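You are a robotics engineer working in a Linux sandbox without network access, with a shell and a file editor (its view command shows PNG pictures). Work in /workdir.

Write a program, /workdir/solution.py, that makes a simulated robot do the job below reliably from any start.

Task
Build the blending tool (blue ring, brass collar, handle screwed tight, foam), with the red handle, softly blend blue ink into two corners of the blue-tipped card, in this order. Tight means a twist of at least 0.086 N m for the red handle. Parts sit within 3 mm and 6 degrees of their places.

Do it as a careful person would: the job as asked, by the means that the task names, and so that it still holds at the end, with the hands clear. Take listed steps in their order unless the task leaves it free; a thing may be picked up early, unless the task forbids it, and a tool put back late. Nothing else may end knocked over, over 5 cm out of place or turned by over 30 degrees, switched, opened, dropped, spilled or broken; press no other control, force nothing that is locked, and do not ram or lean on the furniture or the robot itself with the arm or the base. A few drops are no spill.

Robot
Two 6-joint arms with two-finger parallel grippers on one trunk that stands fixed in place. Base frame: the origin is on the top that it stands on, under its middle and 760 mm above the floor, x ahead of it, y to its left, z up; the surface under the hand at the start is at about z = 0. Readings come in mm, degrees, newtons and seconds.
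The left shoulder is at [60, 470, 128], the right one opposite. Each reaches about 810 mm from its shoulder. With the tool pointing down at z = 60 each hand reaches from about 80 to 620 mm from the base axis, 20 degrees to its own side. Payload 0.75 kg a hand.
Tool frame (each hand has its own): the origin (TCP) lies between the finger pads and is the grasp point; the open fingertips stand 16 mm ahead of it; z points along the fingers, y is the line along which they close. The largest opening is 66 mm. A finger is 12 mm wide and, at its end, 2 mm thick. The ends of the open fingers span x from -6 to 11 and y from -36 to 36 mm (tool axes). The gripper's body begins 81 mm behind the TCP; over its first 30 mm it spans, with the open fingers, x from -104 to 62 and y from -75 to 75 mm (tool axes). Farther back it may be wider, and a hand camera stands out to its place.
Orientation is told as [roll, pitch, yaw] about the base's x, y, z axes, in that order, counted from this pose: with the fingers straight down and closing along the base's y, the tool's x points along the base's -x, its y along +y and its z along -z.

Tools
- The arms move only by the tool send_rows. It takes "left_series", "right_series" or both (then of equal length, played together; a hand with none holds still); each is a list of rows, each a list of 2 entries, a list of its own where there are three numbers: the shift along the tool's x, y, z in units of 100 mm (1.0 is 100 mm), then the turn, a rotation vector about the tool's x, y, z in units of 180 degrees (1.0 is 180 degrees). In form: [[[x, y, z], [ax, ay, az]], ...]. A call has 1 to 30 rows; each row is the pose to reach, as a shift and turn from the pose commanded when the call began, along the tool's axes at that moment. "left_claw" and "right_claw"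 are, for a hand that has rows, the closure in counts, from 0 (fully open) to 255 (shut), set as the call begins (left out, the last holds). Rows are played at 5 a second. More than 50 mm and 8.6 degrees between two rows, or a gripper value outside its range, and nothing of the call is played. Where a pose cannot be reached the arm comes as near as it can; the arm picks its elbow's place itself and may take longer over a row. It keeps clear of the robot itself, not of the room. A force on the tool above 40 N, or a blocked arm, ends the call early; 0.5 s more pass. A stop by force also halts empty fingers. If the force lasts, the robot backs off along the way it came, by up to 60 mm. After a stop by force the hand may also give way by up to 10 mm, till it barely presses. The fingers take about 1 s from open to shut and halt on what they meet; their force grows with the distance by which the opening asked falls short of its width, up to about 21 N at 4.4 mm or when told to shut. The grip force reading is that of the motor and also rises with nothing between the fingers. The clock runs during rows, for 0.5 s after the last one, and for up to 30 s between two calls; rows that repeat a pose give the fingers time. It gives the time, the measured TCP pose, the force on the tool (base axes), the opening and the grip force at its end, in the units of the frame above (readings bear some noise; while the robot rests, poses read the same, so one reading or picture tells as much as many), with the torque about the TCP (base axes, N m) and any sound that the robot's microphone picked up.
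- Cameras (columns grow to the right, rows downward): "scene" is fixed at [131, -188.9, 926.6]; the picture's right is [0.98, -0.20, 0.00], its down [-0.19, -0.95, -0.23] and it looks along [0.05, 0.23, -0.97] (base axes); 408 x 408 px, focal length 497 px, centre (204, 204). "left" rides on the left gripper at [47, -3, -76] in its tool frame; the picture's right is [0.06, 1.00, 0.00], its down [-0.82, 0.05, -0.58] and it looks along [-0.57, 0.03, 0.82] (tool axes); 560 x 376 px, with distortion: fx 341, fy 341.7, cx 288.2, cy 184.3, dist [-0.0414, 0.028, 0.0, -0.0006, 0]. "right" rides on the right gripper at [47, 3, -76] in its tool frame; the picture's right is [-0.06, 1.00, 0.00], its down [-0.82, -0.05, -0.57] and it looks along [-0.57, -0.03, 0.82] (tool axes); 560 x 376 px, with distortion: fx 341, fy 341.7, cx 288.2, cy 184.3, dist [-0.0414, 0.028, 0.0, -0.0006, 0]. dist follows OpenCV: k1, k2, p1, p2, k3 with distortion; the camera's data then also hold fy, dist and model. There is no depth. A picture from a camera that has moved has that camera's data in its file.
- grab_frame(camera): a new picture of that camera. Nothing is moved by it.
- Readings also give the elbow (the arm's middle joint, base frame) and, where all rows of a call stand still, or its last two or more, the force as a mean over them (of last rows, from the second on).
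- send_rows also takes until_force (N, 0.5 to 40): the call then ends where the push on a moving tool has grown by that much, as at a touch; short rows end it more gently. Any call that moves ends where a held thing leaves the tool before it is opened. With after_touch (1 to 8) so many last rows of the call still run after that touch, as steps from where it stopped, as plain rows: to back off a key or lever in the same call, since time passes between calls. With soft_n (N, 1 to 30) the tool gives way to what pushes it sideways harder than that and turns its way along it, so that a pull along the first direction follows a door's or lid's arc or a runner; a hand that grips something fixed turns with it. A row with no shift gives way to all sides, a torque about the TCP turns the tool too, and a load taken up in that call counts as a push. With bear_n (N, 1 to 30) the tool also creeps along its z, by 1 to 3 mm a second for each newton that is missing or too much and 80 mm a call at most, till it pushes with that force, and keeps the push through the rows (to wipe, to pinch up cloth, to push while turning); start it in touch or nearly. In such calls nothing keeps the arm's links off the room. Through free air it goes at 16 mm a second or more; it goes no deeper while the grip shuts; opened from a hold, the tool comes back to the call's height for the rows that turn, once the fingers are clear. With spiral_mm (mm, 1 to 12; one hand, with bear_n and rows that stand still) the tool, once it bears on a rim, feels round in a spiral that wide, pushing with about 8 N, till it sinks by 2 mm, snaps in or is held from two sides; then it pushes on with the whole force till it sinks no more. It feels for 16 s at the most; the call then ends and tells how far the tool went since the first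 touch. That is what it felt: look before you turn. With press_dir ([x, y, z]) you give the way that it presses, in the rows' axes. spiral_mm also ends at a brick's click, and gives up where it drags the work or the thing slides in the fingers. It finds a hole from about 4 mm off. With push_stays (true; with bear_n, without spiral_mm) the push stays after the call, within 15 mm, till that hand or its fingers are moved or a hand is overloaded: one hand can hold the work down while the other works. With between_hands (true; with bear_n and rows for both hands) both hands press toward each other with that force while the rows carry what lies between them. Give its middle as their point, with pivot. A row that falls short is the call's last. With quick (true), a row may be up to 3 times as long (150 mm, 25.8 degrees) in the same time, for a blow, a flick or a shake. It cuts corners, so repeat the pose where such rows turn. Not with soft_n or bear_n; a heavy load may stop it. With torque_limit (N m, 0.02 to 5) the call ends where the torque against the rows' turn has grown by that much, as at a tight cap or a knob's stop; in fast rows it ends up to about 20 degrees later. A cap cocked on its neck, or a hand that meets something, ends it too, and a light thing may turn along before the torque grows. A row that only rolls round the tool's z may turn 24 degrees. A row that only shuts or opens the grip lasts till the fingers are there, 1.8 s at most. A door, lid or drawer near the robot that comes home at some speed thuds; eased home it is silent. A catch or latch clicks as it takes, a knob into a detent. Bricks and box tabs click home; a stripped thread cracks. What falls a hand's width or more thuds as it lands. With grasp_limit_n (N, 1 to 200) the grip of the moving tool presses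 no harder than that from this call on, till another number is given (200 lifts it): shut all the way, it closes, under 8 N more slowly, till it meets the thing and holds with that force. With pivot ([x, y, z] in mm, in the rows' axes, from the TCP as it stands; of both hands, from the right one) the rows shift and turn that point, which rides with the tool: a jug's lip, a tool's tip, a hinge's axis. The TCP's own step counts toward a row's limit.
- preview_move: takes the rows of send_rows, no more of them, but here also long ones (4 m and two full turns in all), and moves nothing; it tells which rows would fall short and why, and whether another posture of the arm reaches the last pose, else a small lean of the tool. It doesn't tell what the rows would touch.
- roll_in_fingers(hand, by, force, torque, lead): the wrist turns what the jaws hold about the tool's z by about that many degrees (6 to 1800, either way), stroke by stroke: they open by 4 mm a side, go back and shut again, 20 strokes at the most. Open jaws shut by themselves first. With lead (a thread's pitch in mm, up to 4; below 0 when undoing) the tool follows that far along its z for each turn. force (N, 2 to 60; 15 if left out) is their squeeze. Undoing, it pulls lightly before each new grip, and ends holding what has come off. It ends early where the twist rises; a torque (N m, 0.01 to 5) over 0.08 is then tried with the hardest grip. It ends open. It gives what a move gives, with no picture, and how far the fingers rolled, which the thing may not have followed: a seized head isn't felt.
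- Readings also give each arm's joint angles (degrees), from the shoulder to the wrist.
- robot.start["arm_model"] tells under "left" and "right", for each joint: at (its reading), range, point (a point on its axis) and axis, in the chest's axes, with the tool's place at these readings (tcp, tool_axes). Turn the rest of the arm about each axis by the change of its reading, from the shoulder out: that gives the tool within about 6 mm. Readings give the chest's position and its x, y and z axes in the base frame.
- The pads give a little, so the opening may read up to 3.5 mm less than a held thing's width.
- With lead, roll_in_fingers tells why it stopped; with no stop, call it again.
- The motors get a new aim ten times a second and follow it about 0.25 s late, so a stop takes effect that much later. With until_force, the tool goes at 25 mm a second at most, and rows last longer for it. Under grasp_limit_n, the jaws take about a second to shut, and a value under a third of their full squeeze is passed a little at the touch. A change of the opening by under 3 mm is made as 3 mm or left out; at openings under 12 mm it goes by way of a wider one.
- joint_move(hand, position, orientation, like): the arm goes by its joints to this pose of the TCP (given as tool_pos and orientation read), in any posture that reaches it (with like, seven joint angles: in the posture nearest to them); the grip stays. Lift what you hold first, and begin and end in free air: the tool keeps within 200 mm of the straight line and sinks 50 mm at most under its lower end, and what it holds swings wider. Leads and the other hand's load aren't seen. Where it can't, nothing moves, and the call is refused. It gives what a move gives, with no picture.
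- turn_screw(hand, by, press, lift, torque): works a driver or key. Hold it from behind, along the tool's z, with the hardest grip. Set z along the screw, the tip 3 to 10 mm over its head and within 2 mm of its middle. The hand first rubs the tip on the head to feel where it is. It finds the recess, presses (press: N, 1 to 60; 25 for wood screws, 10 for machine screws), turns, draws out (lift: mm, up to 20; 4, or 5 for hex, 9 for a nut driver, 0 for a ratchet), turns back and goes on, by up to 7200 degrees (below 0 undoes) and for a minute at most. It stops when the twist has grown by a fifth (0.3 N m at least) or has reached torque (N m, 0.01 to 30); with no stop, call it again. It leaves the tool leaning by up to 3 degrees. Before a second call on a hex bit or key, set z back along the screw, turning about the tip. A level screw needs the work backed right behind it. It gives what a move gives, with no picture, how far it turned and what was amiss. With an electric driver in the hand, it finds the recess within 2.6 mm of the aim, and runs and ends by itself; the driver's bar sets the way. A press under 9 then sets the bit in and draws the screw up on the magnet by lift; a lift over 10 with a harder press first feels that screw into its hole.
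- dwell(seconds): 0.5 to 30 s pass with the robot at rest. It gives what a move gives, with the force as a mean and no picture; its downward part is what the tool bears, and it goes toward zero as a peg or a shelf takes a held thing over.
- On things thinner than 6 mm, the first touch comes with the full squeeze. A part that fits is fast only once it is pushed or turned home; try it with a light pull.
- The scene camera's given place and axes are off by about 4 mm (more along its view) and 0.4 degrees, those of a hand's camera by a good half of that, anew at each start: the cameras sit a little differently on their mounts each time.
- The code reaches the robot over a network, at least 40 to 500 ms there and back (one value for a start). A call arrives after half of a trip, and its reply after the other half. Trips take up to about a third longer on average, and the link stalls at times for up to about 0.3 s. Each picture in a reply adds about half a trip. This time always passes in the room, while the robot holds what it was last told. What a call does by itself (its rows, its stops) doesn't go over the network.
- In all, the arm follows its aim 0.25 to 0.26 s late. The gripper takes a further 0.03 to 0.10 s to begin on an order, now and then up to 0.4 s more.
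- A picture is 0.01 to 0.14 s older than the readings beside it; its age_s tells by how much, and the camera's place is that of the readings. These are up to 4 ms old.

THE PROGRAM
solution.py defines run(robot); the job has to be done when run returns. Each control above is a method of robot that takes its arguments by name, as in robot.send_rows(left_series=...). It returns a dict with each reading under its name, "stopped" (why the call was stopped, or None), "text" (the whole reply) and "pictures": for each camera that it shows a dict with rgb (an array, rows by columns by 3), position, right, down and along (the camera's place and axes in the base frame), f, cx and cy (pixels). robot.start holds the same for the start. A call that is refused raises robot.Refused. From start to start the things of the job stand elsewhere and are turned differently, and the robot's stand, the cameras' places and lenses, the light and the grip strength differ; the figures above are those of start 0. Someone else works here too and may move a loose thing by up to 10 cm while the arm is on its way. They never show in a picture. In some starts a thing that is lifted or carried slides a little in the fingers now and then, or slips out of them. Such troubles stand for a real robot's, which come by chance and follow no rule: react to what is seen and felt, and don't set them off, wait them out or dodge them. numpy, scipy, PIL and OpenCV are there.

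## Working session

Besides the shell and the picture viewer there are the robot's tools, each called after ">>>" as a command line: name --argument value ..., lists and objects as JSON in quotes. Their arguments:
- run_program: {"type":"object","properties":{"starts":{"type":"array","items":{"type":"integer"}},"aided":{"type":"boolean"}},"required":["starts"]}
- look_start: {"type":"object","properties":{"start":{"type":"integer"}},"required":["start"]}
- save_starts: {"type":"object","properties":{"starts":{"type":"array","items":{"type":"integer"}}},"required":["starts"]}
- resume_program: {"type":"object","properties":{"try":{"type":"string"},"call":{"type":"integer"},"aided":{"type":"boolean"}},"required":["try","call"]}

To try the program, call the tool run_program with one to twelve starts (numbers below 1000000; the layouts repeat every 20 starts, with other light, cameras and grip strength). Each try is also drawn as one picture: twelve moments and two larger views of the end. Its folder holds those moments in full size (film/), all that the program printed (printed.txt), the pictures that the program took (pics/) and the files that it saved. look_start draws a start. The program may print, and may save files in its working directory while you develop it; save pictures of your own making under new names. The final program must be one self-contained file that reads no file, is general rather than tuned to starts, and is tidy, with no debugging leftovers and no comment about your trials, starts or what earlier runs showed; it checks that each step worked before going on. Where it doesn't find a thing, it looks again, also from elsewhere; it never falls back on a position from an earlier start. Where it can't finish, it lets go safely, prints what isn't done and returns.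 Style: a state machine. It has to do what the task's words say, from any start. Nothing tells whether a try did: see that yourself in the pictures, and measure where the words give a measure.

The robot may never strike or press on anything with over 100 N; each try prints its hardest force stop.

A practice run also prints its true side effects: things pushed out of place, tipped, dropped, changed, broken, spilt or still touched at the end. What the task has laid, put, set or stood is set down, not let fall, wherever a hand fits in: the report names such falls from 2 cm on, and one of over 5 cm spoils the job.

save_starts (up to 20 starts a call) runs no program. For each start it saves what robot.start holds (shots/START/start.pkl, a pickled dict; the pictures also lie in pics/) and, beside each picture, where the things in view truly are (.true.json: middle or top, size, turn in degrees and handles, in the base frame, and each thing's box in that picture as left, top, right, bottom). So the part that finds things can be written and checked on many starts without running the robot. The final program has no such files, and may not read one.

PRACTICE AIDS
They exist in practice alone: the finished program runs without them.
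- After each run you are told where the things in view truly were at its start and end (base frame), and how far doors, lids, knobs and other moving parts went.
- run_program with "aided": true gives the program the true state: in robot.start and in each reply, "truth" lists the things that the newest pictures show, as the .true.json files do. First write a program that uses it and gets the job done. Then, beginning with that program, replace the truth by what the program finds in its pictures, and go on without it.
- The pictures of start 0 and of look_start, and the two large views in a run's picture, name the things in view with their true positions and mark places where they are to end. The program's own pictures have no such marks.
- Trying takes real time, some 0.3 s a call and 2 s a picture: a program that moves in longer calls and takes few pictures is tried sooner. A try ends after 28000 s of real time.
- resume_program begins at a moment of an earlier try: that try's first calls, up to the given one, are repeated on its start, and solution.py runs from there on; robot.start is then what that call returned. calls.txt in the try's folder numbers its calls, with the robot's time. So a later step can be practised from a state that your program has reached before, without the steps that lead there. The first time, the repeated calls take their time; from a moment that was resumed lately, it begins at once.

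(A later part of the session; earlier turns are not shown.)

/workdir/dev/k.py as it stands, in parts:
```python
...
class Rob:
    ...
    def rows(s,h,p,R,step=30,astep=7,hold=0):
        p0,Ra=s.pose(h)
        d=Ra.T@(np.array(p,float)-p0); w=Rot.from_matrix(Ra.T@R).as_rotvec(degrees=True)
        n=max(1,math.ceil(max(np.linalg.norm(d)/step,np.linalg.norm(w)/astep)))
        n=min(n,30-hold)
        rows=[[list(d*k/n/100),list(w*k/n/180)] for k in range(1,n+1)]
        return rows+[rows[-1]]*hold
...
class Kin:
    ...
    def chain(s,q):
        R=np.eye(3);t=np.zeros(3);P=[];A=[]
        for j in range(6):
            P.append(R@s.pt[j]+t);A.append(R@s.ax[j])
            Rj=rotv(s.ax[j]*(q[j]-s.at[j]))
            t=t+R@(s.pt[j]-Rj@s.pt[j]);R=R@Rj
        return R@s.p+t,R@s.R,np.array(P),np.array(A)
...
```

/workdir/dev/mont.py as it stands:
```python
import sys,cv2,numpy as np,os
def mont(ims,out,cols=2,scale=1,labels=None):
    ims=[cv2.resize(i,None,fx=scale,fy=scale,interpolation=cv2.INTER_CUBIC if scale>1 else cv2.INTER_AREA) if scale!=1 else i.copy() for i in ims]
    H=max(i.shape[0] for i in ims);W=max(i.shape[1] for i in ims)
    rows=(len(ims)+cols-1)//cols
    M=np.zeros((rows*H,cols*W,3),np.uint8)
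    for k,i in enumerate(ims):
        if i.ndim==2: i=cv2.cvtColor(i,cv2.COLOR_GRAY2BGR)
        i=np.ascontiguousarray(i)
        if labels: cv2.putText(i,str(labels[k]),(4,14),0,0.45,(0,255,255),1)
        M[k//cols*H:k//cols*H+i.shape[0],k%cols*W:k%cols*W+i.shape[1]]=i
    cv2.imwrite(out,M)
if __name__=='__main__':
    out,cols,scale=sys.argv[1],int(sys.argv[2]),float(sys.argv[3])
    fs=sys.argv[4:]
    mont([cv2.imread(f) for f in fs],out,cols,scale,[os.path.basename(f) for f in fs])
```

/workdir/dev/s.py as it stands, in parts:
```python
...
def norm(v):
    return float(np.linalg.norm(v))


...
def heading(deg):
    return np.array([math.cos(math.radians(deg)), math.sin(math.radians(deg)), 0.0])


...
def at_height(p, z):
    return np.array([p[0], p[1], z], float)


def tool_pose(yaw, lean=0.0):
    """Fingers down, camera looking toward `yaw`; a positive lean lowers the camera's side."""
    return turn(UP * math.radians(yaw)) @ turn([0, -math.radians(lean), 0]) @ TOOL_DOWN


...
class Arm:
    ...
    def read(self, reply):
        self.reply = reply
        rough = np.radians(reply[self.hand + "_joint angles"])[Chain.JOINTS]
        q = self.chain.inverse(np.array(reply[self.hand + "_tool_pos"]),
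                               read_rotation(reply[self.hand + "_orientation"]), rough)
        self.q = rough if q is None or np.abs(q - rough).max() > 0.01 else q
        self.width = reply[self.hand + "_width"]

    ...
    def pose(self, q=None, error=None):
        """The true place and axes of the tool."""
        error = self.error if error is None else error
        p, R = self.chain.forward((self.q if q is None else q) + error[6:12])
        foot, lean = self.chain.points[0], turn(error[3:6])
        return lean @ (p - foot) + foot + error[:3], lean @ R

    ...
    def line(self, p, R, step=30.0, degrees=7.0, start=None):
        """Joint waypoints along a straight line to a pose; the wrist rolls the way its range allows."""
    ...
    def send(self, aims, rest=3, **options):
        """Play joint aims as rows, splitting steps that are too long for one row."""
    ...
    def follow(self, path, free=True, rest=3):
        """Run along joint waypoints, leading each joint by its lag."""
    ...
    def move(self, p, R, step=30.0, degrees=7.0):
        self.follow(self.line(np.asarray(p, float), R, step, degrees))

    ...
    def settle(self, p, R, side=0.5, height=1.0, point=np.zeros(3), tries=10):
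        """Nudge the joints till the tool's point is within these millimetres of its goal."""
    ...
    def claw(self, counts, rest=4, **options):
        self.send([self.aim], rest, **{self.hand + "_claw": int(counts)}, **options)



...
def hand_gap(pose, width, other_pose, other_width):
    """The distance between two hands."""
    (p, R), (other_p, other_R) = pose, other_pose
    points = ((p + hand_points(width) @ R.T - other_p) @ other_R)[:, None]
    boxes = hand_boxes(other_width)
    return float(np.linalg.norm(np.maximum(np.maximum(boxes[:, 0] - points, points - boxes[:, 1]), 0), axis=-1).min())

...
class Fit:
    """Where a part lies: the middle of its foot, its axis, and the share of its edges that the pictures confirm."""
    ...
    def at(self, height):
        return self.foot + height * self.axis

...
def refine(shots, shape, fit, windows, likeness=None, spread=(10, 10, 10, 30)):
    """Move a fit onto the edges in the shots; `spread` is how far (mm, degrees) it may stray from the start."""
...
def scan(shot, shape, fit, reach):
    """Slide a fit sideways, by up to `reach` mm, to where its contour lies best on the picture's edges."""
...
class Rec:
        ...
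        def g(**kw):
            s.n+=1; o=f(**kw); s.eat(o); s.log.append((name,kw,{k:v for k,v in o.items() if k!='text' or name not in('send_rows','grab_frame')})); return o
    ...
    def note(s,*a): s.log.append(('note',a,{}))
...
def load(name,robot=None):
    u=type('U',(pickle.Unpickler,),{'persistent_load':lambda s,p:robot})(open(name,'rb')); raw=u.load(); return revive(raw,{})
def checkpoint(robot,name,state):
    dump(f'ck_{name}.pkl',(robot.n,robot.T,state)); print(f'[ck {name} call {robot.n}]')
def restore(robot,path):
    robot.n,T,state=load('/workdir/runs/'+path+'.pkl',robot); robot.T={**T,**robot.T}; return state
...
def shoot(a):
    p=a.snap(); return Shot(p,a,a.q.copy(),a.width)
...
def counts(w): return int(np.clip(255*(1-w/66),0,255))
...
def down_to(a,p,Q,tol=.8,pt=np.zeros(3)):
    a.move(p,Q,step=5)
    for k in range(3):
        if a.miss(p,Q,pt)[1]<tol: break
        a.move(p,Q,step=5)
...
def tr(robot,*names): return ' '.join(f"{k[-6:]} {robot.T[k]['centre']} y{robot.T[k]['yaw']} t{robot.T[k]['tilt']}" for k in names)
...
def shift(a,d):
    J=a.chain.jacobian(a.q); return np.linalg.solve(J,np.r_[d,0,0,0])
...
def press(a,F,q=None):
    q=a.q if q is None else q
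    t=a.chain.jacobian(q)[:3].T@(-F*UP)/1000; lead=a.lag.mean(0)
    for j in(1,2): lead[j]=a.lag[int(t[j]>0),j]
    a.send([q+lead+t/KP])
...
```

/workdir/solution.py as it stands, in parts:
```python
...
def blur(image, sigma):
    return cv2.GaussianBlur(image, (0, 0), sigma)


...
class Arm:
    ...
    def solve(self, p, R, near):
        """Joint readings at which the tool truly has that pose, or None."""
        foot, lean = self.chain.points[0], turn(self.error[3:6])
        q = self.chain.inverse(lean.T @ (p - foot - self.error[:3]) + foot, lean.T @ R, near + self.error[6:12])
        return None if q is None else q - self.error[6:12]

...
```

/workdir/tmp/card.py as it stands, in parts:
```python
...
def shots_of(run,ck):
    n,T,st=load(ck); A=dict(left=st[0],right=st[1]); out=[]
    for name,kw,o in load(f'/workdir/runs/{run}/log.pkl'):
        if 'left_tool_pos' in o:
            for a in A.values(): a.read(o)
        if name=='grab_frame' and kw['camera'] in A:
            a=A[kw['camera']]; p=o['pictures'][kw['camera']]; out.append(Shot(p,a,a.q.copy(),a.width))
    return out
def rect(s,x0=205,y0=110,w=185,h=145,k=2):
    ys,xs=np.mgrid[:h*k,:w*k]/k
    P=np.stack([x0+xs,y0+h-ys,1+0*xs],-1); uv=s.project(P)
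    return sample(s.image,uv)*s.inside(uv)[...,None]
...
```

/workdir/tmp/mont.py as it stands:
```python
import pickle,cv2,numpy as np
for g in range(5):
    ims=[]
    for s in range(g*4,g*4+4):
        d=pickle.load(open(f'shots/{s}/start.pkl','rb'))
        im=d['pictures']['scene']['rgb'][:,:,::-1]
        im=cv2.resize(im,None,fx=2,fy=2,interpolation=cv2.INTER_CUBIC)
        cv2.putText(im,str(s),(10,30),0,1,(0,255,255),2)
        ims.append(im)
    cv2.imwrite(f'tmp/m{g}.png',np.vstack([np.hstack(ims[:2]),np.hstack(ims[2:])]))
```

View /workdir/tmp/b.png

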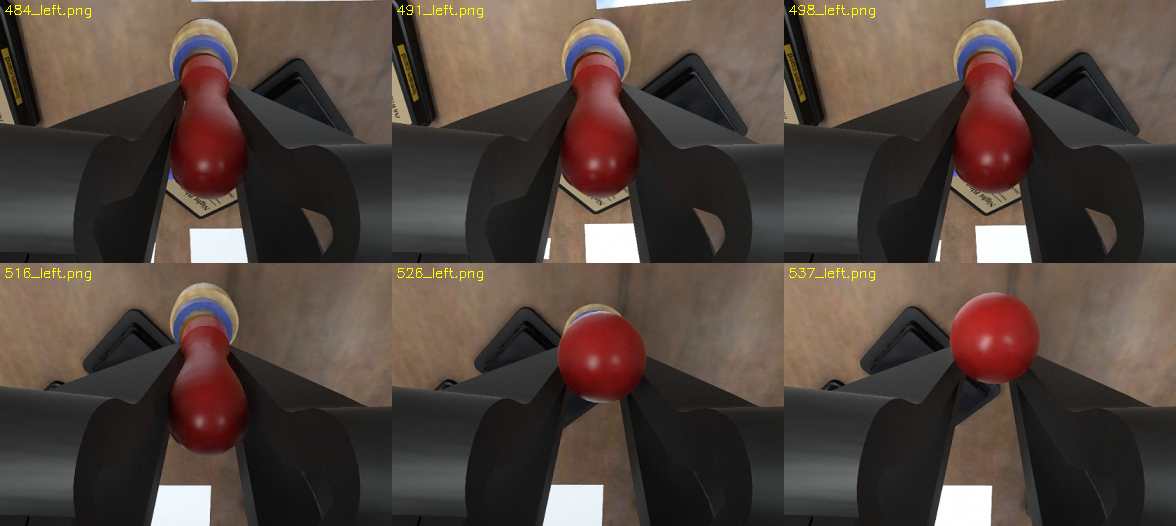

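```bash
cd /workdir; cat > dev/e17.py <<'EOF'
def tq(a): return np.round(a.reply[a.hand+'_ft_force'],1)
def card(robot): return robot.T['white card with a blue corner']['own_corners']
def creep(L,p,Q,z0,z1,step,show=True):
    L.move(p+[0,0,z0+20],Q); L.move(p+[0,0,z0+5],Q,step=8); out=[]
    for dz in np.arange(z0,z1-.01,-step):
        L.send([L.aim+shift(L,[0,0,-step])] ,2) if out else L.follow(L.line(p+[0,0,dz],Q,2),free=False)
        out.append((L.pose()[0][2]-p[2],tq(L)[2]))
    if show: print(np.array(out).T)
def swing(L,mm):
    r=norm((L.pose()[0]-L.chain.points[0])[:2]); d=np.eye(6)[0]*mm/r
    L.send([L.aim+d*k/6 for k in range(1,7)],1)
def main(robot):
    L,R,cal,spot=restore(robot,'020_start0/ck_stood')
    S=[]
    for yaw in(60,-30):
        Q=tool_pose(yaw,0); L.move(np.array([290,-10,135])-8*heading(yaw),Q); S.append(shoot(L))
    f=refine(S,H3,scan(S[-1],H3,Fit([289,-8,5.6]),10),(1.5,1,.7,.5),spread=(5,5,.3,1)); robot.note('fit',S,H3,f); print('tool',f.foot,f.axis,f.support)
    if f.support<.5: f=Fit([289,-8,5.6])
    Q=tool_pose(0); L.claw(counts(48)); p=at_height(f.foot,26)
    L.move(p+[0,0,95],Q); L.settle(p+[0,0,95],Q,.7,3); down_to(L,p,Q); L.settle(p,Q,.6,1.5); L.claw(255,6); print('width',L.width)
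    tp,tR=L.pose(); loc=tR.T@(f.at(-5.6)-tp); print(loc)
    L.move(p+[0,0,70],Q); shoot(L); print(tr(robot,'fresh foam disc','wooden head'))
    checkpoint(robot,'lhead',(L,R,cal,loc))
    pad=np.array([267+4,321+8,15.])-Q@loc
    L.move(pad+[0,0,55],Q); creep(L,pad,Q,4,-2,1)
    L.move(pad+[0,0,55],Q); Q=tool_pose(90); L.move([365,300,100],Q)
    H=tool_pose(-90,-32); h=np.array([256,146,15.]); R.move([280,-50,160],H); R.move(h+[0,0,60],H); R.move(h+[0,0,4],H,step=15); R.move(h+[0,0,-3],H,step=3); press(R,16); print('hold',R.pose()[0],tq(R))
    print('gap',hand_gap((np.array([345,215,26.]),Q),30,R.pose(),66))
    checkpoint(robot,'hold',(L,R,cal,loc))
    c=np.array([359+4-8,230+8-8,0.5]); p=c-Q@loc
    for k in range(3):
        creep(L,p,Q,3,-3,1); swing(L,15); print(L.pose()[0]-p,tq(L),end=''); swing(L,-15);  print(L.pose()[0]-p,tq(L))
        L.move(p+[0,0,15],Q); L.move([385,245,70],Q); shoot(L)
    print(card(robot),tr(robot,'wooden head'))
EOF
cat src/*.py dev/ck.py dev/ebase.py dev/e17.py > solution.py; cd dev; python -c "
from s import *
H=(np.array([256,146,15.]),tool_pose(-90,-32))
for p in ([345,215,26.],[355,230,50],[385,245,70],[365,300,100]): print([(y,round(hand_gap((np.array(p),tool_pose(y)),30,H,66))) for y in range(-180,180,45)])
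"
```

```text
[(-180, 11), (-135, 0), (-90, 0), (-45, 6), (0, 11), (45, 20), (90, 21), (135, 9)]
[(-180, 36), (-135, 0), (-90, 17), (-45, 29), (0, 36), (45, 40), (90, 42), (135, 29)]
[(-180, 61), (-135, 35), (-90, 46), (-45, 61), (0, 64), (45, 74), (90, 72), (135, 64)]
[(-180, 99), (-135, 75), (-90, 84), (-45, 102), (0, 104), (45, 113), (90, 115), (135, 103)]
```

>>> resume_program --try "020_start0" --call 383 --aided true

```text
start 0: the program crashed; ended at 627 s after 17 calls; force stops 0; side effects: none; picture: runs/025_start0/film.png
truly, at the start (base frame, mm): wooden head middle [345.0, -118.0, 22.0], turned -4.0 degrees; blue ring middle [258.0, -61.0, 4.0], turned 131.0 degrees; brass collar middle [419.0, -17.0, 4.0], turned -79.0 degrees; fresh foam disc middle [260.0, -131.0, 12.0], turned -83.0 degrees; red handle middle [184.0, -60.0, 9.0], turned 156.0 degrees; white card with a blue corner middle [289.0, 177.0, 1.0], its own corners [[220.0, 231.0, 0.0], [219.0, 123.0, 0.0], [359.0, 122.0, 0.0], [359.0, 230.0, 0.0]], 100% lying open; blue foam pad middle [342.0, 99.0, 19.0], turned -84.0 degrees; blending tool for blue ink middle [303.0, 94.0, 13.0], turned -84.0 degrees; black ink pad lid middle [504.0, 35.0, 12.0], turned -106.0 degrees; black ink pad middle [504.0, 35.0, 8.0], turned -106.0 degrees; teal ink pad lid middle [500.0, 160.0, 12.0], turned -87.0 degrees; rubber stamp middle [505.0, -100.0, 12.0], turned -76.0 degrees; teal ink pad middle [500.0, 160.0, 8.0], turned -87.0 degrees; heat tool switch middle [355.0, -386.0, 55.0], turned to -12.0 degrees (shut -12.0, open 12.0); blending parts board middle [238.0, -161.0, 9.0], turned 97.0 degrees; craft heat tool middle [296.0, -385.0, 25.0], turned -90.0 degrees
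truly, at the end (base frame, mm): wooden head middle [286.0, -13.0, 32.0], turned 79.0 degrees; blue ring middle [286.0, -14.0, 34.0], turned -142.0 degrees; brass collar middle [286.0, -14.0, 42.0], turned 5.0 degrees; fresh foam disc middle [289.0, -9.0, 8.0], turned -87.0 degrees; red handle middle [287.0, -15.0, 74.0], turned -132.0 degrees; white card with a blue corner middle [289.0, 177.0, 1.0], its own corners [[220.0, 231.0, 0.0], [219.0, 123.0, 0.0], [359.0, 122.0, 0.0], [359.0, 230.0, 0.0]], 100% lying open; blending tool for blue ink middle [303.0, 94.0, 13.0], turned -84.0 degrees; blue foam pad middle [342.0, 99.0, 19.0], turned -84.0 degrees; blending parts board middle [238.0, -161.0, 9.0], turned 97.0 degrees; heat tool switch middle [355.0, -386.0, 55.0], turned to -12.0 degrees (shut -12.0, open 12.0); craft heat tool middle [296.0, -385.0, 25.0], turned -90.0 degrees; ink roller middle [267.0, -270.0, 7.0], turned -90.0 degrees; rubber roller middle [335.0, -270.0, 16.0], turned to 1.8 degrees (shut 0.0, open 360.0); black ink pad lid middle [504.0, 35.0, 12.0], turned -106.0 degrees; black ink pad middle [504.0, 35.0, 8.0], turned -106.0 degrees; rubber stamp middle [505.0, -100.0, 12.0], turned -76.0 degrees
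truly, parts that move: heat tool switch turns from -12 (shut) to 12 (open) degrees: -12 at the start, -12 to -12 on the way, -12 at the end; rubber roller turns from 0 (shut) to 360 (open) degrees: 1.8 at the start, 1.8 to 1.8 on the way, 1.8 at the end
tool [287.7   -9.66   5.45] [0.   0.02 1.  ] 0.7387198871108333
width 29.6
[-0.17  0.32 25.98]
Traceback (most recent call last):
  File "solution.py", line 818, in run
    try: main(robot)
         ~~~~^^^^^^^
  File "solution.py", line 923, in main
    L.move(p+[0,0,70],Q); shoot(L); print(tr(robot,'fresh foam disc','wooden head'))
    ~~~~~~^^^^^^^^^^^^^^
  File "solution.py", line 308, in move
    self.follow(self.line(np.asarray(p, float), R, step, degrees))
    ~~~~~~~~~~~^^^^^^^^^^^^^^^^^^^^^^^^^^^^^^^^^^^^^^^^^^^^^^^^^^^
  File "solution.py", line 295, in follow
    self.send(aims, rest)
    ~~~~~~~~~^^^^^^^^^^^^
  File "solution.py", line 283, in send
    raise Trouble(f"the {self.hand} hand was stopped: {self.reply['stopped']}")
<run_path>.Trouble: the left hand was stopped: stopped in row 5 (left hand): the held thing left the tool; the commanded pose is now the measured one
```

```bash
cd /workdir/dev; python -c "
from s import *
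for n,kw,o in load('../runs/025_start0/log.pkl')[-5:]:
    if 'left_tool_pos' in o: print(n,len(kw.get('left_series',[])),o['time_s'],o['left_tool_pos'],o['left_width'],o['left_grasp_force'],o['left_ft_force'],o['stopped'],[k for k in o if 'sound' in k or 'heard' in k])
for n,kw,o in load('../runs/009_start0/log.pkl')[-4:]:
    if 'left_tool_pos' in o: print(n,len(kw.get('right_series',[])),o['time_s'],o['right_tool_pos'],o['right_width'],o['right_grasp_force'],o['stopped'])
"; cd ..; python -c "
import cv2
a=cv2.imread('runs/025_start0/film.png'); cv2.imwrite('tmp/b.png',a[600:])"
```

```text
send_rows 4 620.6 [282.8, -20.8, 27.4] 47.9 0.0 [5.7, -11.1, -0.6] None []
send_rows 4 622.0 [282.2, -21.1, 27.7] 47.9 0.0 [1.1, -2.9, -2.6] None []
send_rows 4 623.3 [282.8, -20.6, 27.3] 47.9 0.2 [4.9, -11.5, -1.1] None []
send_rows 7 625.5 [283.1, -20.6, 27.3] 29.6 21.1 [5.5, -12.9, 0.9] None []
send_rows 6 627.3 [285.8, -18.9, 92.2] 16.0 21.2 [-2.2, 6.0, -1.9] stopped in row 5 (left hand): the held thing left the tool; the commanded pose is now the measured one []
send_rows 6 194.5 [198.9, -50.1, 88.9] 17.5 21.3 None
send_rows 20 196.3 [207.6, -52.5, 92.0] 0.0 15.0 stopped in row 4 (right hand): the held thing left the tool; the commanded pose is now the measured one
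```

View /workdir/tmp/b.png

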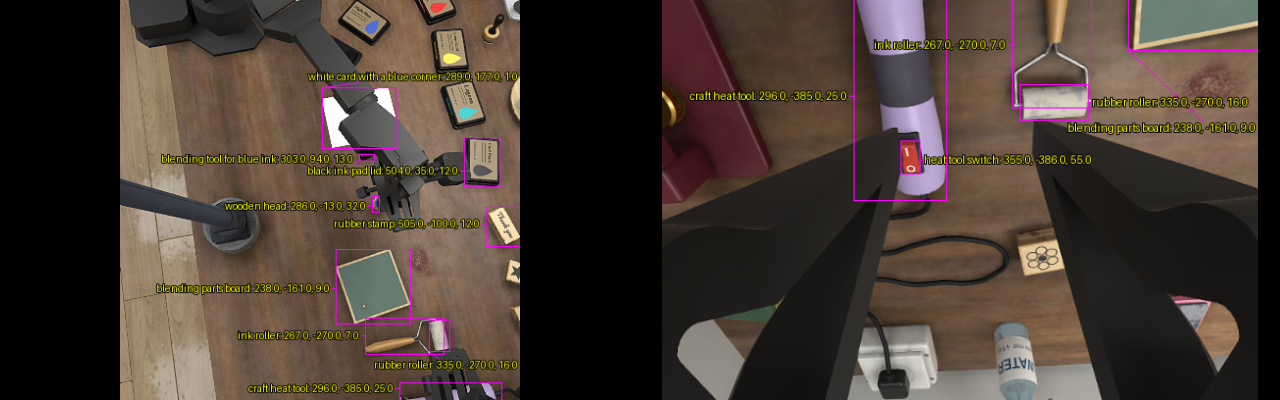

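```bash
cd /workdir
sed -i 's/L.move(p+\[0,0,70\],Q); shoot(L); print(tr/shoot(L); L.move(p+[0,0,70],Q); shoot(L); print(tr/' dev/e17.py; cat src/*.py dev/ck.py dev/ebase.py dev/e17.py > solution.py
```

```text
(no output)
```

>>> resume_program --try "020_start0" --call 383 --aided true

```text
start 0: the program crashed; ended at 636 s after 24 calls; force stops 0; side effects: none; picture: runs/026_start0/film.png
truly, at the start (base frame, mm): wooden head middle [345.0, -118.0, 22.0], turned -4.0 degrees; blue ring middle [258.0, -61.0, 4.0], turned 131.0 degrees; brass collar middle [419.0, -17.0, 4.0], turned -79.0 degrees; fresh foam disc middle [260.0, -131.0, 12.0], turned -83.0 degrees; red handle middle [184.0, -60.0, 9.0], turned 156.0 degrees; white card with a blue corner middle [289.0, 177.0, 1.0], its own corners [[220.0, 231.0, 0.0], [219.0, 123.0, 0.0], [359.0, 122.0, 0.0], [359.0, 230.0, 0.0]], 100% lying open; blue foam pad middle [342.0, 99.0, 19.0], turned -84.0 degrees; blending tool for blue ink middle [303.0, 94.0, 13.0], turned -84.0 degrees; black ink pad lid middle [504.0, 35.0, 12.0], turned -106.0 degrees; black ink pad middle [504.0, 35.0, 8.0], turned -106.0 degrees; teal ink pad lid middle [500.0, 160.0, 12.0], turned -87.0 degrees; rubber stamp middle [505.0, -100.0, 12.0], turned -76.0 degrees; teal ink pad middle [500.0, 160.0, 8.0], turned -87.0 degrees; heat tool switch middle [355.0, -386.0, 55.0], turned to -12.0 degrees (shut -12.0, open 12.0); blending parts board middle [238.0, -161.0, 9.0], turned 97.0 degrees; craft heat tool middle [296.0, -385.0, 25.0], turned -90.0 degrees
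truly, at the end (base frame, mm): wooden head middle [280.0, -12.0, 29.0], turned 80.0 degrees; blue ring middle [280.0, -13.0, 30.0], turned -142.0 degrees; brass collar middle [280.0, -14.0, 38.0], turned 5.0 degrees; fresh foam disc middle [284.0, -8.0, 5.0], turned -86.0 degrees; red handle middle [280.0, -15.0, 71.0], turned -132.0 degrees; white card with a blue corner middle [289.0, 177.0, 1.0], its own corners [[220.0, 231.0, 0.0], [219.0, 123.0, 0.0], [359.0, 122.0, 0.0], [359.0, 230.0, 0.0]], 100% lying open; blending tool for blue ink middle [303.0, 94.0, 13.0], turned -84.0 degrees; blending parts board middle [238.0, -161.0, 9.0], turned 97.0 degrees; heat tool switch middle [355.0, -386.0, 55.0], turned to -12.0 degrees (shut -12.0, open 12.0); craft heat tool middle [296.0, -385.0, 25.0], turned -90.0 degrees; ink roller middle [267.0, -270.0, 7.0], turned -90.0 degrees; rubber roller middle [335.0, -270.0, 16.0], turned to 1.8 degrees (shut 0.0, open 360.0); black ink pad lid middle [504.0, 35.0, 12.0], turned -106.0 degrees; rubber stamp middle [505.0, -100.0, 12.0], turned -76.0 degrees; teal ink pad lid middle [500.0, 160.0, 12.0], turned -87.0 degrees; teal ink pad middle [500.0, 160.0, 8.0], turned -87.0 degrees
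truly, parts that move: heat tool switch turns from -12 (shut) to 12 (open) degrees: -12 at the start, -12 to -12 on the way, -12 at the end; rubber roller turns from 0 (shut) to 360 (open) degrees: 1.8 at the start, 1.8 to 1.8 on the way, 1.8 at the end
tool [287.69  -9.62   5.73] [0. 0. 1.] 0.705556028524032
width 29.6
[-0.34  0.14 25.58]
Traceback (most recent call last):
  File "solution.py", line 818, in run
    try: main(robot)
         ~~~~^^^^^^^
  File "solution.py", line 923, in main
    shoot(L); L.move(p+[0,0,70],Q); shoot(L); print(tr(robot,'fresh foam disc','wooden head'))
              ~~~~~~^^^^^^^^^^^^^^
  File "solution.py", line 308, in move
    self.follow(self.line(np.asarray(p, float), R, step, degrees))
    ~~~~~~~~~~~^^^^^^^^^^^^^^^^^^^^^^^^^^^^^^^^^^^^^^^^^^^^^^^^^^^
  File "solution.py", line 295, in follow
    self.send(aims, rest)
    ~~~~~~~~~^^^^^^^^^^^^
  File "solution.py", line 283, in send
    raise Trouble(f"the {self.hand} hand was stopped: {self.reply['stopped']}")
<run_path>.Trouble: the left hand was stopped: stopped in row 6 (left hand): the held thing left the tool; the commanded pose is now the measured one
```

```bash
cd /workdir/dev; python -c "
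from s import *
n,T,(L,R,cal,spot)=load('../runs/020_start0/ck_stood.pkl')
for run in ('021','026'):
  print(run)
  for n,kw,o in load(f'../runs/{run}_start0/log.pkl'):
    if 'left_tool_pos' in o and n in('grab_frame',) or (n=='send_rows' and o['stopped']):
        L.read(o); t={x['name']:x for x in o.get('truth',[])}.get('wooden head',{}); print(n,o['time_s'],L.pose()[0],o['left_width'],o['left_grasp_force'],t.get('centre'),t.get('foot_top_z'),t.get('tilt'))
for n,kw,o in load('../runs/026_start0/log.pkl')[-1:]: print(np.array(kw['left_series'])[:,0]*100)
"; cd ..; python dev/mont.py tmp/b.png 2 1 $(ls runs/026_start0/pics/*.png | tail -2)
```

```text
021
026
send_rows 635.5 [286.57  -8.44  90.66] 16.7 21.0 [280.0, -12.0, 29.0] [6.0, 52.0] 3
[[ -2.    -1.91 -39.46]
 [ -2.47  -1.09 -63.08]
 [ -2.91  -0.26 -86.69]
 [ -2.91  -0.26 -86.69]
 [ -2.91  -0.26 -86.69]
 [ -2.91  -0.26 -86.69]]
```

View /workdir/tmp/b.png

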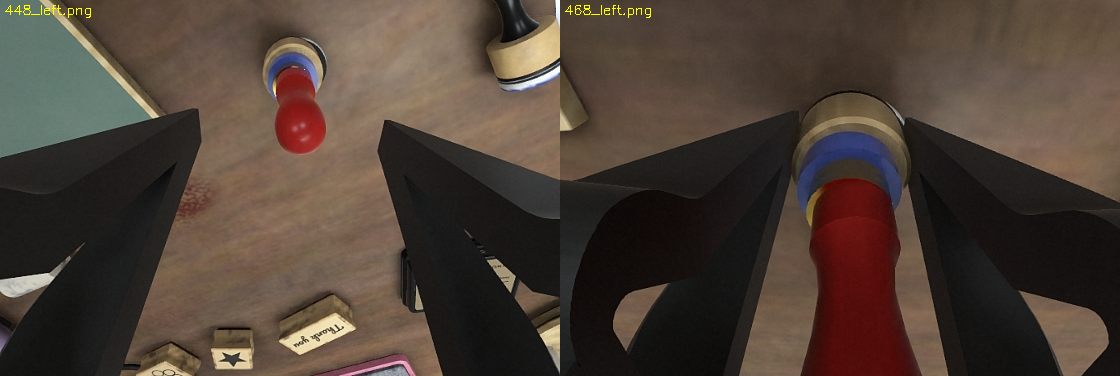

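```bash
cd /workdir/dev; python -c "
from s import *
n,T,(L,R,cal,spot)=load('../runs/020_start0/ck_stood.pkl')
for run in ('021','024'):
  print(run)
  for n,kw,o in load(f'../runs/{run}_start0/log.pkl'):
    if 'left_tool_pos' in o: L.read(o); last=o
    if n=='grab_frame':
        t={x['name']:x for x in o.get('truth',[])}.get('wooden head',{}); print(last['time_s'],L.pose()[0],last['left_width'],last['left_grasp_force'],t.get('centre'),t.get('tilt'), round(L.pose()[0][2]-t['centre'][2],1) if t else '')
for run in ('009','010'):
  print(run)
  for n,kw,o in load(f'../runs/{run}_start0/log.pkl'):
    if 'right_tool_pos' in o: R.read(o); last=o
    if n=='send_rows' and last['right_width']<20: print(last['time_s'],R.pose()[0],last['right_width'],len(kw['right_series']),end=' | ')
    if n=='grab_frame' and last['right_width']<20:
        t={x['name']:x for x in o.get('truth',[])}.get('red handle',{}); print(t.get('centre'),t.get('tilt'))
" | cut -c1-600
```

```text
021
600.7 [289.23  -9.   149.22] 52.1 0.1 [285.0, -16.0, 28.0] 1 121.2
605.0 [288.47 -12.16 142.05] 52.1 0.0 [285.0, -16.0, 28.0] 1 114.0
627.8 [296.87 -13.67 103.66] 16.7 21.1 [285.0, -21.0, 72.0] 0 31.7
631.5 [271.03 328.78 118.54] 16.7 21.2 [260.0, 321.0, 86.0] 1 32.5
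638.0 [272.59 327.78  75.62] 16.7 20.8 [261.0, 320.0, 43.0] 1 32.6
688.8 [299.22  58.98 168.62] 16.3 21.2 [295.0, 23.0, 161.0] 61 7.6
693.0 [299.61  57.99 169.6 ] 16.3 21.4 [295.0, 22.0, 161.0] 61 8.6
733.5 [330.69 169.98 120.94] 16.0 20.8 [319.0, 163.0, 91.0] 0 29.9
735.8 [379.1  298.16 117.59] 16.0 21.3 [367.0, 290.0, 88.0] 1 29.6
024
668.5 [348.59 269.49  94.11] 16.0 21.3 [345.0, 253.0, 64.0] 1 30.1
681.8 [350.83 271.27  96.29] 16.0 21.0 [347.0, 254.0, 66.0] 0 30.3
695.1 [349.05 272.75  94.31] 16.0 21.7 [345.0, 256.0, 64.0] 1 30.3
723.6 [232.79 270.65  98.26] 16.0 21.0 [229.0, 254.0, 68.0] 1 30.3
738.8 [232.58 272.26  97.55] 16.0 20.8 [229.0, 261.0, 67.0] 18 30.6
753.9 [230.18 272.37  95.17] 16.0 21.3 [226.0, 263.0, 66.0] 24 29.2
009
192.7 [195.95 -34.27  16.76] 17.5 7 | 194.5 [196.21 -36.45  80.86] 17.5 6 | [184.0, -62.0, 74.0] 90
196.3 [204.83 -39.13  83.58] 0.0 20 | 010
193.8 [197.39 -34.    14.76] 17.5 7 | 195.4 [197.43 -35.56  59.15] 17.5 5 | [184.0, -62.0, 54.0] 90
200.1 [256.96 -43.    89.39] 17.5 20 | 201.8 [257.19 -42.55  67.01] 17.5 6 | 203.3 [256.45 -41.25  65.25] 17.5 4 | 204.7 [256.74 -39.93  65.2 ] 17.5 4 | [261.0, -47.0, 44.0] 0
206.5 [256.45 -39.76  58.25] 17.5 6 | 208.1 [258.43 -40.73  54.06] 17.5 5 | 209.6 [257.47 -41.31  51.92] 17.5 5 | 211.0 [256.78 -39.76  49.79] 17.5 4 | [260.0, -47.0, 29.0] 0
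[260.0, -47.0, 29.0] 0
```

```bash
cd /workdir; python - <<'EOF'
s=open('dev/e17.py').read()
a=s.index("    S=[]\n"); b=s.index("    checkpoint(robot,'lhead'")
s=s[:a]+'''    g=np.array([289,-8,5.6])
    for attempt in range(3):
        S=[]
        for yaw in(60,-30):
            Q=tool_pose(yaw,0); L.move(at_height(g,135)-8*heading(yaw),Q); S.append(shoot(L))
        f=refine(S,H3,scan(S[-1],H3,Fit(g),14),(1.5,1,.7,.5),spread=(5,5,.3,1)); robot.note('fit',S,H3,f); print('tool',f.foot,f.axis,f.support)
        Q=tool_pose(0); L.claw(counts(48)); p=at_height(f.foot,26); g=f.foot
        L.move(p+[0,0,95],Q); L.settle(p+[0,0,95],Q,.7,3); down_to(L,p,Q); L.settle(p,Q,.6,1.5); L.claw(255,6); print('width',L.width)
        tp,tR=L.pose(); loc=tR.T@(f.at(-5.6)-tp); print(loc)
        try:
            for z in (10,20,30,40,55,70):
                L.move(p+[0,0,z],Q,step=8); shoot(L); print(z,L.pose()[0],L.width,robot.T['wooden head']['centre'],robot.T['wooden head']['tilt'])
            break
        except Trouble as e:
            print(e,L.width,L.pose()[0]); L.claw(counts(48)); L.move(at_height(L.pose()[0],135),Q)
'''+s[b:]
open('dev/e17.py','w').write(s)
EOF
cat src/*.py dev/ck.py dev/ebase.py dev/e17.py > solution.py
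```

```text
(no output)
```

>>> resume_program --try "020_start0" --call 383 --aided true

```text
start 0: the program ran to its end; ended at 730 s after 90 calls; force stops 0; side effects: blender kit is still touched; card is still touched; picture: runs/027_start0/film.png
truly, at the start (base frame, mm): wooden head middle [345.0, -118.0, 22.0], turned -4.0 degrees; blue ring middle [258.0, -61.0, 4.0], turned 131.0 degrees; brass collar middle [419.0, -17.0, 4.0], turned -79.0 degrees; fresh foam disc middle [260.0, -131.0, 12.0], turned -83.0 degrees; red handle middle [184.0, -60.0, 9.0], turned 156.0 degrees; white card with a blue corner middle [289.0, 177.0, 1.0], its own corners [[220.0, 231.0, 0.0], [219.0, 123.0, 0.0], [359.0, 122.0, 0.0], [359.0, 230.0, 0.0]], 100% lying open; blue foam pad middle [342.0, 99.0, 19.0], turned -84.0 degrees; blending tool for blue ink middle [303.0, 94.0, 13.0], turned -84.0 degrees; black ink pad lid middle [504.0, 35.0, 12.0], turned -106.0 degrees; black ink pad middle [504.0, 35.0, 8.0], turned -106.0 degrees; teal ink pad lid middle [500.0, 160.0, 12.0], turned -87.0 degrees; rubber stamp middle [505.0, -100.0, 12.0], turned -76.0 degrees; teal ink pad middle [500.0, 160.0, 8.0], turned -87.0 degrees; heat tool switch middle [355.0, -386.0, 55.0], turned to -12.0 degrees (shut -12.0, open 12.0); blending parts board middle [238.0, -161.0, 9.0], turned 97.0 degrees; craft heat tool middle [296.0, -385.0, 25.0], turned -90.0 degrees
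truly, at the end (base frame, mm): wooden head middle [382.0, 239.0, 64.0], turned 172.0 degrees; blue ring middle [383.0, 239.0, 66.0], turned -49.0 degrees; brass collar middle [383.0, 239.0, 74.0], turned 98.0 degrees; fresh foam disc middle [379.0, 243.0, 39.0], turned 7.0 degrees; red handle middle [382.0, 239.0, 106.0], turned -39.0 degrees; white card with a blue corner middle [289.0, 176.0, 0.0], its own corners [[219.0, 230.0, 0.0], [219.0, 122.0, 0.0], [358.0, 121.0, 0.0], [359.0, 229.0, 0.0]], 100% lying open; blending tool for blue ink middle [303.0, 94.0, 13.0], turned -84.0 degrees; yellow ink pad lid middle [504.0, 282.0, 12.0], turned -97.0 degrees; yellow ink pad middle [504.0, 282.0, 8.0], turned -97.0 degrees; teal ink pad lid middle [500.0, 160.0, 12.0], turned -87.0 degrees; teal ink pad middle [500.0, 160.0, 8.0], turned -87.0 degrees; blue ink pad middle [267.0, 321.0, 8.0], turned -44.0 degrees; blue ink pad lid middle [343.0, 385.0, 7.0], turned -49.0 degrees; red ink pad lid middle [500.0, 405.0, 12.0], turned -79.0 degrees; blending tool for yellow ink middle [595.0, 300.0, 42.0], turned -90.0 degrees; black ink pad lid middle [504.0, 35.0, 12.0], turned -106.0 degrees
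truly, parts that move: heat tool switch turns from -12 (shut) to 12 (open) degrees: -12 at the start, -12 to -12 on the way, -12 at the end; rubber roller turns from 0 (shut) to 360 (open) degrees: 1.8 at the start, 1.8 to 1.8 on the way, 1.8 at the end
tool [287.7   -9.74   5.69] [0.   0.01 1.  ] 0.7023837330590803
width 29.6
[ 0.49  2.22 27.29]
10 [287.51  -7.18  28.74] 29.6 [285.0, -15.0, 30.0] 1
20 [287.5   -7.94  38.83] 29.6 [285.0, -16.0, 40.0] 1
30 [288.21  -9.13  50.78] 29.6 [285.0, -17.0, 52.0] 1
40 [287.91  -8.52  63.18] 29.6 [285.0, -16.0, 65.0] 1
55 [288.15  -9.42  78.75] 29.6 [285.0, -17.0, 80.0] 1
70 [287.87  -8.6   94.83] 29.6 [285.0, -16.0, 96.0] 1
[ck lhead call 414]
[[ 5.1   4.89  4.79  4.57  4.57  4.37  4.26]
 [ 6.5   8.4  13.2  14.   14.8  18.9  19.9 ]]
hold [256.97 148.11  14.88] [ 0.9  6.6 16.8]
gap 20.271912740651157
[ck hold call 431]
[[ 3.91  3.81  3.7   3.6   3.3   3.19  3.09]
 [ 6.6   8.1  11.1  12.5  13.4  14.9  15.8 ]]
[-0.86 -5.81  3.08] [ 1.4  7.9 13.4][-0.09 -5.22  2.98] [-1.2 -2.2 14.9]
[[ 3.6   3.4   3.2   2.8   2.8   2.69  2.59]
 [ 5.9   9.7  10.7  15.9  16.4  17.1  17.  ]]
[-1.35 -5.53  2.4 ] [ 7.4  4.  15.9][-0.9  -5.11  2.27] [ 0.1 -3.8 15.1]
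[[ 3.21  2.9   2.7   2.7   2.6   2.6   2.4 ]
 [ 3.9   6.1   7.3  11.   11.2  13.7  15.9 ]]
[-0.86 -5.52  2.38] [ 4.3  7.7 12.1][-0.5  -5.38  2.06] [ 1.2 -4.  14.9]
[[219.0, 230.0, 0.0], [219.0, 122.0, 0.0], [358.0, 121.0, 0.0], [359.0, 229.0, 0.0]] n head [382.0, 239.0, 64.0] y172.0 t0
```

```bash
cd /workdir
python dev/mont.py tmp/b.png 3 0.7 $(ls runs/027_start0/pics/*.png | tail -3)
```

```text
(no output)
```

View /workdir/tmp/b.png

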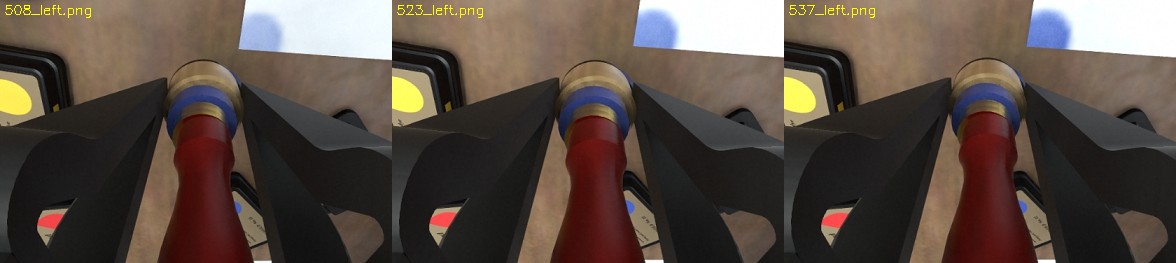

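```bash
cd /workdir
python - <<'EOF'
import cv2,glob,numpy as np,json
for f in sorted(glob.glob('runs/02[0-7]_start0/pics/*_left.png')):
    a=cv2.imread(f).astype(float); g=a.mean(2); lin=(g/255)**2.2
    h,w=g.shape
    print(f[5:8],f[-12:-9],'mean %.0f lin %.0f ctr %.0f p50 %.0f p95 %.0f p99 %.0f sat %.3f white %.3f finger %.1f'%(g.mean(),255*lin.mean()**(1/2.2),g[h//4:3*h//4,w//4:3*w//4].mean(),*np.percentile(g,[50,95,99]),(a[...,2]>253).mean(),(a.min(2)>180).mean(),g[250:300,20:60].mean()))
EOF
cat runs/027_start0/pics/508_left.json | cut -c1-700
```

```text
020 401 mean 74 lin 82 ctr 73 p50 80 p95 125 p99 150 sat 0.000 white 0.001 finger 36.6
020 405 mean 92 lin 101 ctr 98 p50 100 p95 152 p99 188 sat 0.002 white 0.006 finger 73.4
020 407 mean 99 lin 112 ctr 99 p50 101 p95 191 p99 253 sat 0.002 white 0.047 finger 64.3
020 436 mean 82 lin 111 ctr 108 p50 76 p95 249 p99 252 sat 0.001 white 0.105 finger 46.1
020 438 mean 85 lin 116 ctr 80 p50 71 p95 247 p99 250 sat 0.001 white 0.142 finger 39.3
020 440 mean 90 lin 114 ctr 89 p50 93 p95 242 p99 252 sat 0.001 white 0.100 finger 56.8
020 442 mean 80 lin 110 ctr 138 p50 65 p95 232 p99 238 sat 0.000 white 0.149 finger 58.5
021 443 mean 83 lin 113 ctr 142 p50 67 p95 239 p99 246 sat 0.000 white 0.149 finger 60.3
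021 445 mean 82 lin 102 ctr 104 p50 90 p95 175 p99 254 sat 0.011 white 0.042 finger 77.7
021 447 mean 82 lin 95 ctr 89 p50 93 p95 146 p99 197 sat 0.001 white 0.006 finger 81.2
021 462 mean 70 lin 86 ctr 54 p50 56 p95 135 p99 245 sat 0.007 white 0.012 finger 55.0
021 464 mean 66 lin 103 ctr 37 p50 35 p95 245 p99 249 sat 0.000 white 0.121 finger 40.3
021 469 mean 56 lin 88 ctr 32 p50 31 p95 244 p99 248 sat 0.000 white 0.075 finger 40.5
021 529 mean 79 lin 105 ctr 55 p50 55 p95 252 p99 255 sat 0.030 white 0.073 finger 49.6
021 531 mean 74 lin 89 ctr 53 p50 58 p95 136 p99 163 sat 0.005 white 0.008 finger 59.6
022 519 mean 78 lin 103 ctr 56 p50 56 p95 239 p99 250 sat 0.000 white 0.075 finger 48.5
023 526 mean 60 lin 87 ctr 35 p50 48 p95 223 p99 231 sat 0.000 white 0.084 finger 28.3
024 463 mean 69 lin 85 ctr 52 p50 55 p95 132 p99 240 sat 0.004 white 0.011 finger 53.5
024 484 mean 68 lin 84 ctr 49 p50 58 p95 128 p99 244 sat 0.000 white 0.020 finger 65.1
024 491 mean 78 lin 95 ctr 57 p50 66 p95 147 p99 255 sat 0.020 white 0.026 finger 73.8
024 498 mean 73 lin 89 ctr 54 p50 62 p95 136 p99 254 sat 0.005 white 0.023 finger 69.3
024 516 mean 68 lin 84 ctr 44 p50 60 p95 121 p99 246 sat 0.000 white 0.022 finger 64.9
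024 526 mean 67 lin 82 ctr 45 p50 64 p95 117 p99 241 sat 0.000 white 0.022 finger 63.3
024 537 mean 75 lin 90 ctr 51 p50 69 p95 133 p99 255 sat 0.018 white 0.021 finger 73.1
025 444 mean 73 lin 100 ctr 126 p50 59 p95 214 p99 221 sat 0.000 white 0.148 finger 52.6
025 446 mean 86 lin 105 ctr 111 p50 95 p95 163 p99 255 sat 0.034 white 0.039 finger 56.6
025 448 mean 78 lin 91 ctr 87 p50 87 p95 130 p99 198 sat 0.000 white 0.006 finger 72.7
026 444 mean 73 lin 100 ctr 126 p50 59 p95 214 p99 221 sat 0.000 white 0.148 finger 52.6
026 446 mean 86 lin 105 ctr 112 p50 95 p95 164 p99 255 sat 0.034 white 0.039 finger 56.3
026 448 mean 78 lin 91 ctr 87 p50 87 p95 130 p99 198 sat 0.000 white 0.006 finger 74.0
026 468 mean 53 lin 62 ctr 48 p50 50 p95 104 p99 110 sat 0.000 white 0.000 finger 13.2
027 444 mean 73 lin 100 ctr 126 p50 59 p95 214 p99 221 sat 0.000 white 0.148 finger 52.6
027 446 mean 87 lin 105 ctr 112 p50 95 p95 165 p99 255 sat 0.035 white 0.039 finger 55.6
027 448 mean 78 lin 91 ctr 86 p50 87 p95 131 p99 200 sat 0.000 white 0.008 finger 72.9
027 466 mean 63 lin 74 ctr 58 p50 59 p95 120 p99 128 sat 0.000 white 0.000 finger 16.5
027 468 mean 55 lin 66 ctr 52 p50 51 p95 106 p99 116 sat 0.000 white 0.000 finger 13.6
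027 470 mean 58 lin 70 ctr 55 p50 50 p95 111 p99 131 sat 0.000 white 0.000 finger 15.2
027 472 mean 61 lin 73 ctr 58 p50 48 p95 115 p99 135 sat 0.000 white 0.000 finger 16.8
027 474 mean 65 lin 79 ctr 62 p50 50 p95 123 p99 183 sat 0.002 white 0.004 finger 17.8
027 476 mean 69 lin 86 ctr 63 p50 52 p95 130 p99 250 sat 0.009 white 0.013 finger 18.2
027 508 mean 76 lin 101 ctr 54 p50 55 p95 243 p99 250 sat 0.008 white 0.069 finger 22.4
027 523 mean 80 lin 105 ctr 59 p50 60 p95 253 p99 255 sat 0.048 white 0.062 finger 25.2
027 537 mean 78 lin 103 ctr 58 p50 57 p95 252 p99 255 sat 0.036 white 0.061 finger 25.6
{"position": [382.3, 186.8, 146.2], "right": [-0.9967, -0.0783, -0.0217], "down": [-0.0763, 0.8104, 0.5809], "along": [-0.0279, 0.5807, -0.8137], "f": 341.0, "cx": 288.2, "cy": 184.3, "fy": 341.7, "dist": [-0.0414, 0.028, 0.0, -0.0006, 0], "model": "radial", "age_s": 0.032}
```

```bash
cd /workdir; cat > dev/e18.py <<'EOF'
def tq(a): return np.round(a.reply[a.hand+'_ft_force'],1)
def card(robot): return robot.T['white card with a blue corner']['own_corners']
def probe(L,p,Q,z0=10,step=1.5):
    L.move(p+[0,0,z0+22],Q); L.move(p+[0,0,z0+3],Q,step=6); out=[]; z=L.pose()[0][2]; stuck=0
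    for k in range(14):
        L.send([L.aim+shift(L,[0,0,-step])],1); now=L.pose()[0][2]; out.append((now-p[2],tq(L)[2]))
        stuck=stuck+1 if z-now<.45*step else 0; z=now
        if stuck==2: break
    print(np.array(out).T); L.move(at_height(p,z+12),Q); return out[-2][0]+p[2]
def swoop(L,c,out,z,Q,slope=.09,land=22,lift=0):
    at=lambda s:at_height(c-s*out,z+lift+slope*(s-land))
    L.move(at(44)+[0,0,8],Q); L.move(at(36)+[0,0,1],Q,step=4); e0=L.pose()[0]-at(36)-[0,0,1]
    q=L.q; path=[]
    for s in np.arange(32,-17,-4): q=L.solve(at(s),Q,q); path.append(q)
    L.follow(path,free=lift>0,rest=0); print('start err',e0,'end',L.pose()[0]-at(-16),'z',round(L.pose()[0][2]-z,2),tq(L))
    L.move(at(-16)+[0,0,14],Q)
def main(robot):
    L,R,cal,loc=restore(robot,'027_start0/ck_hold'); Q=tool_pose(90)
    c=np.array([359+4,230+8,0.5])-Q@loc
    z=probe(L,c+[22,14,0],Q)+.4; print('contact',z)
    for deg in (45,15,75):
        swoop(L,c,heading(deg),z,Q,lift=8)
        swoop(L,c,heading(deg),z,Q); L.move([385,255,85],Q); shoot(L)
    for deg in (45,25,65):
        swoop(L,c,heading(deg),z,Q); L.move([385,255,85],Q); shoot(L)
    print(card(robot))
EOF
cat src/*.py dev/ck.py dev/ebase.py dev/e18.py > solution.py
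cat > tmp/card2.py <<'EOF'
import sys; sys.path.insert(0,'/workdir/tmp')
from card import *
S=shots_of(sys.argv[1],'/workdir/runs/020_start0/ck_stood.pkl')[-int(sys.argv[2]):]
cx,cy=map(float,sys.argv[3:5]); rows=[];hs=[]
for s in S:
    r=rect(s,cx-(60 if cx>290 else 10),cy-60,70,70,2.5 if 0 else 3); g=np.log(r[...,0]+1); w=r.min(-1)>200
    white=np.percentile(g[w],60); d=white-blur(g,2); rows.append(r[...,::-1].astype(np.uint8))
    h=cv2.applyColorMap(np.clip(d*500,0,255).astype(np.uint8),cv2.COLORMAP_JET); h[r[...,2]<165]=0; hs.append(h)
    sx=-1 if cx>290 else 1; ox=60 if cx>290 else 10
    print('white %.0f'%np.exp(white),np.array([d[int((10+k*.707)*3),int((ox+sx*k*.707)*3)] for k in (5,10,15,20,25,30,35,40)]))
cv2.imwrite('/workdir/tmp/b.png',np.vstack([np.hstack(rows),np.hstack(hs)]))
EOF
```

```text
(no output)
```

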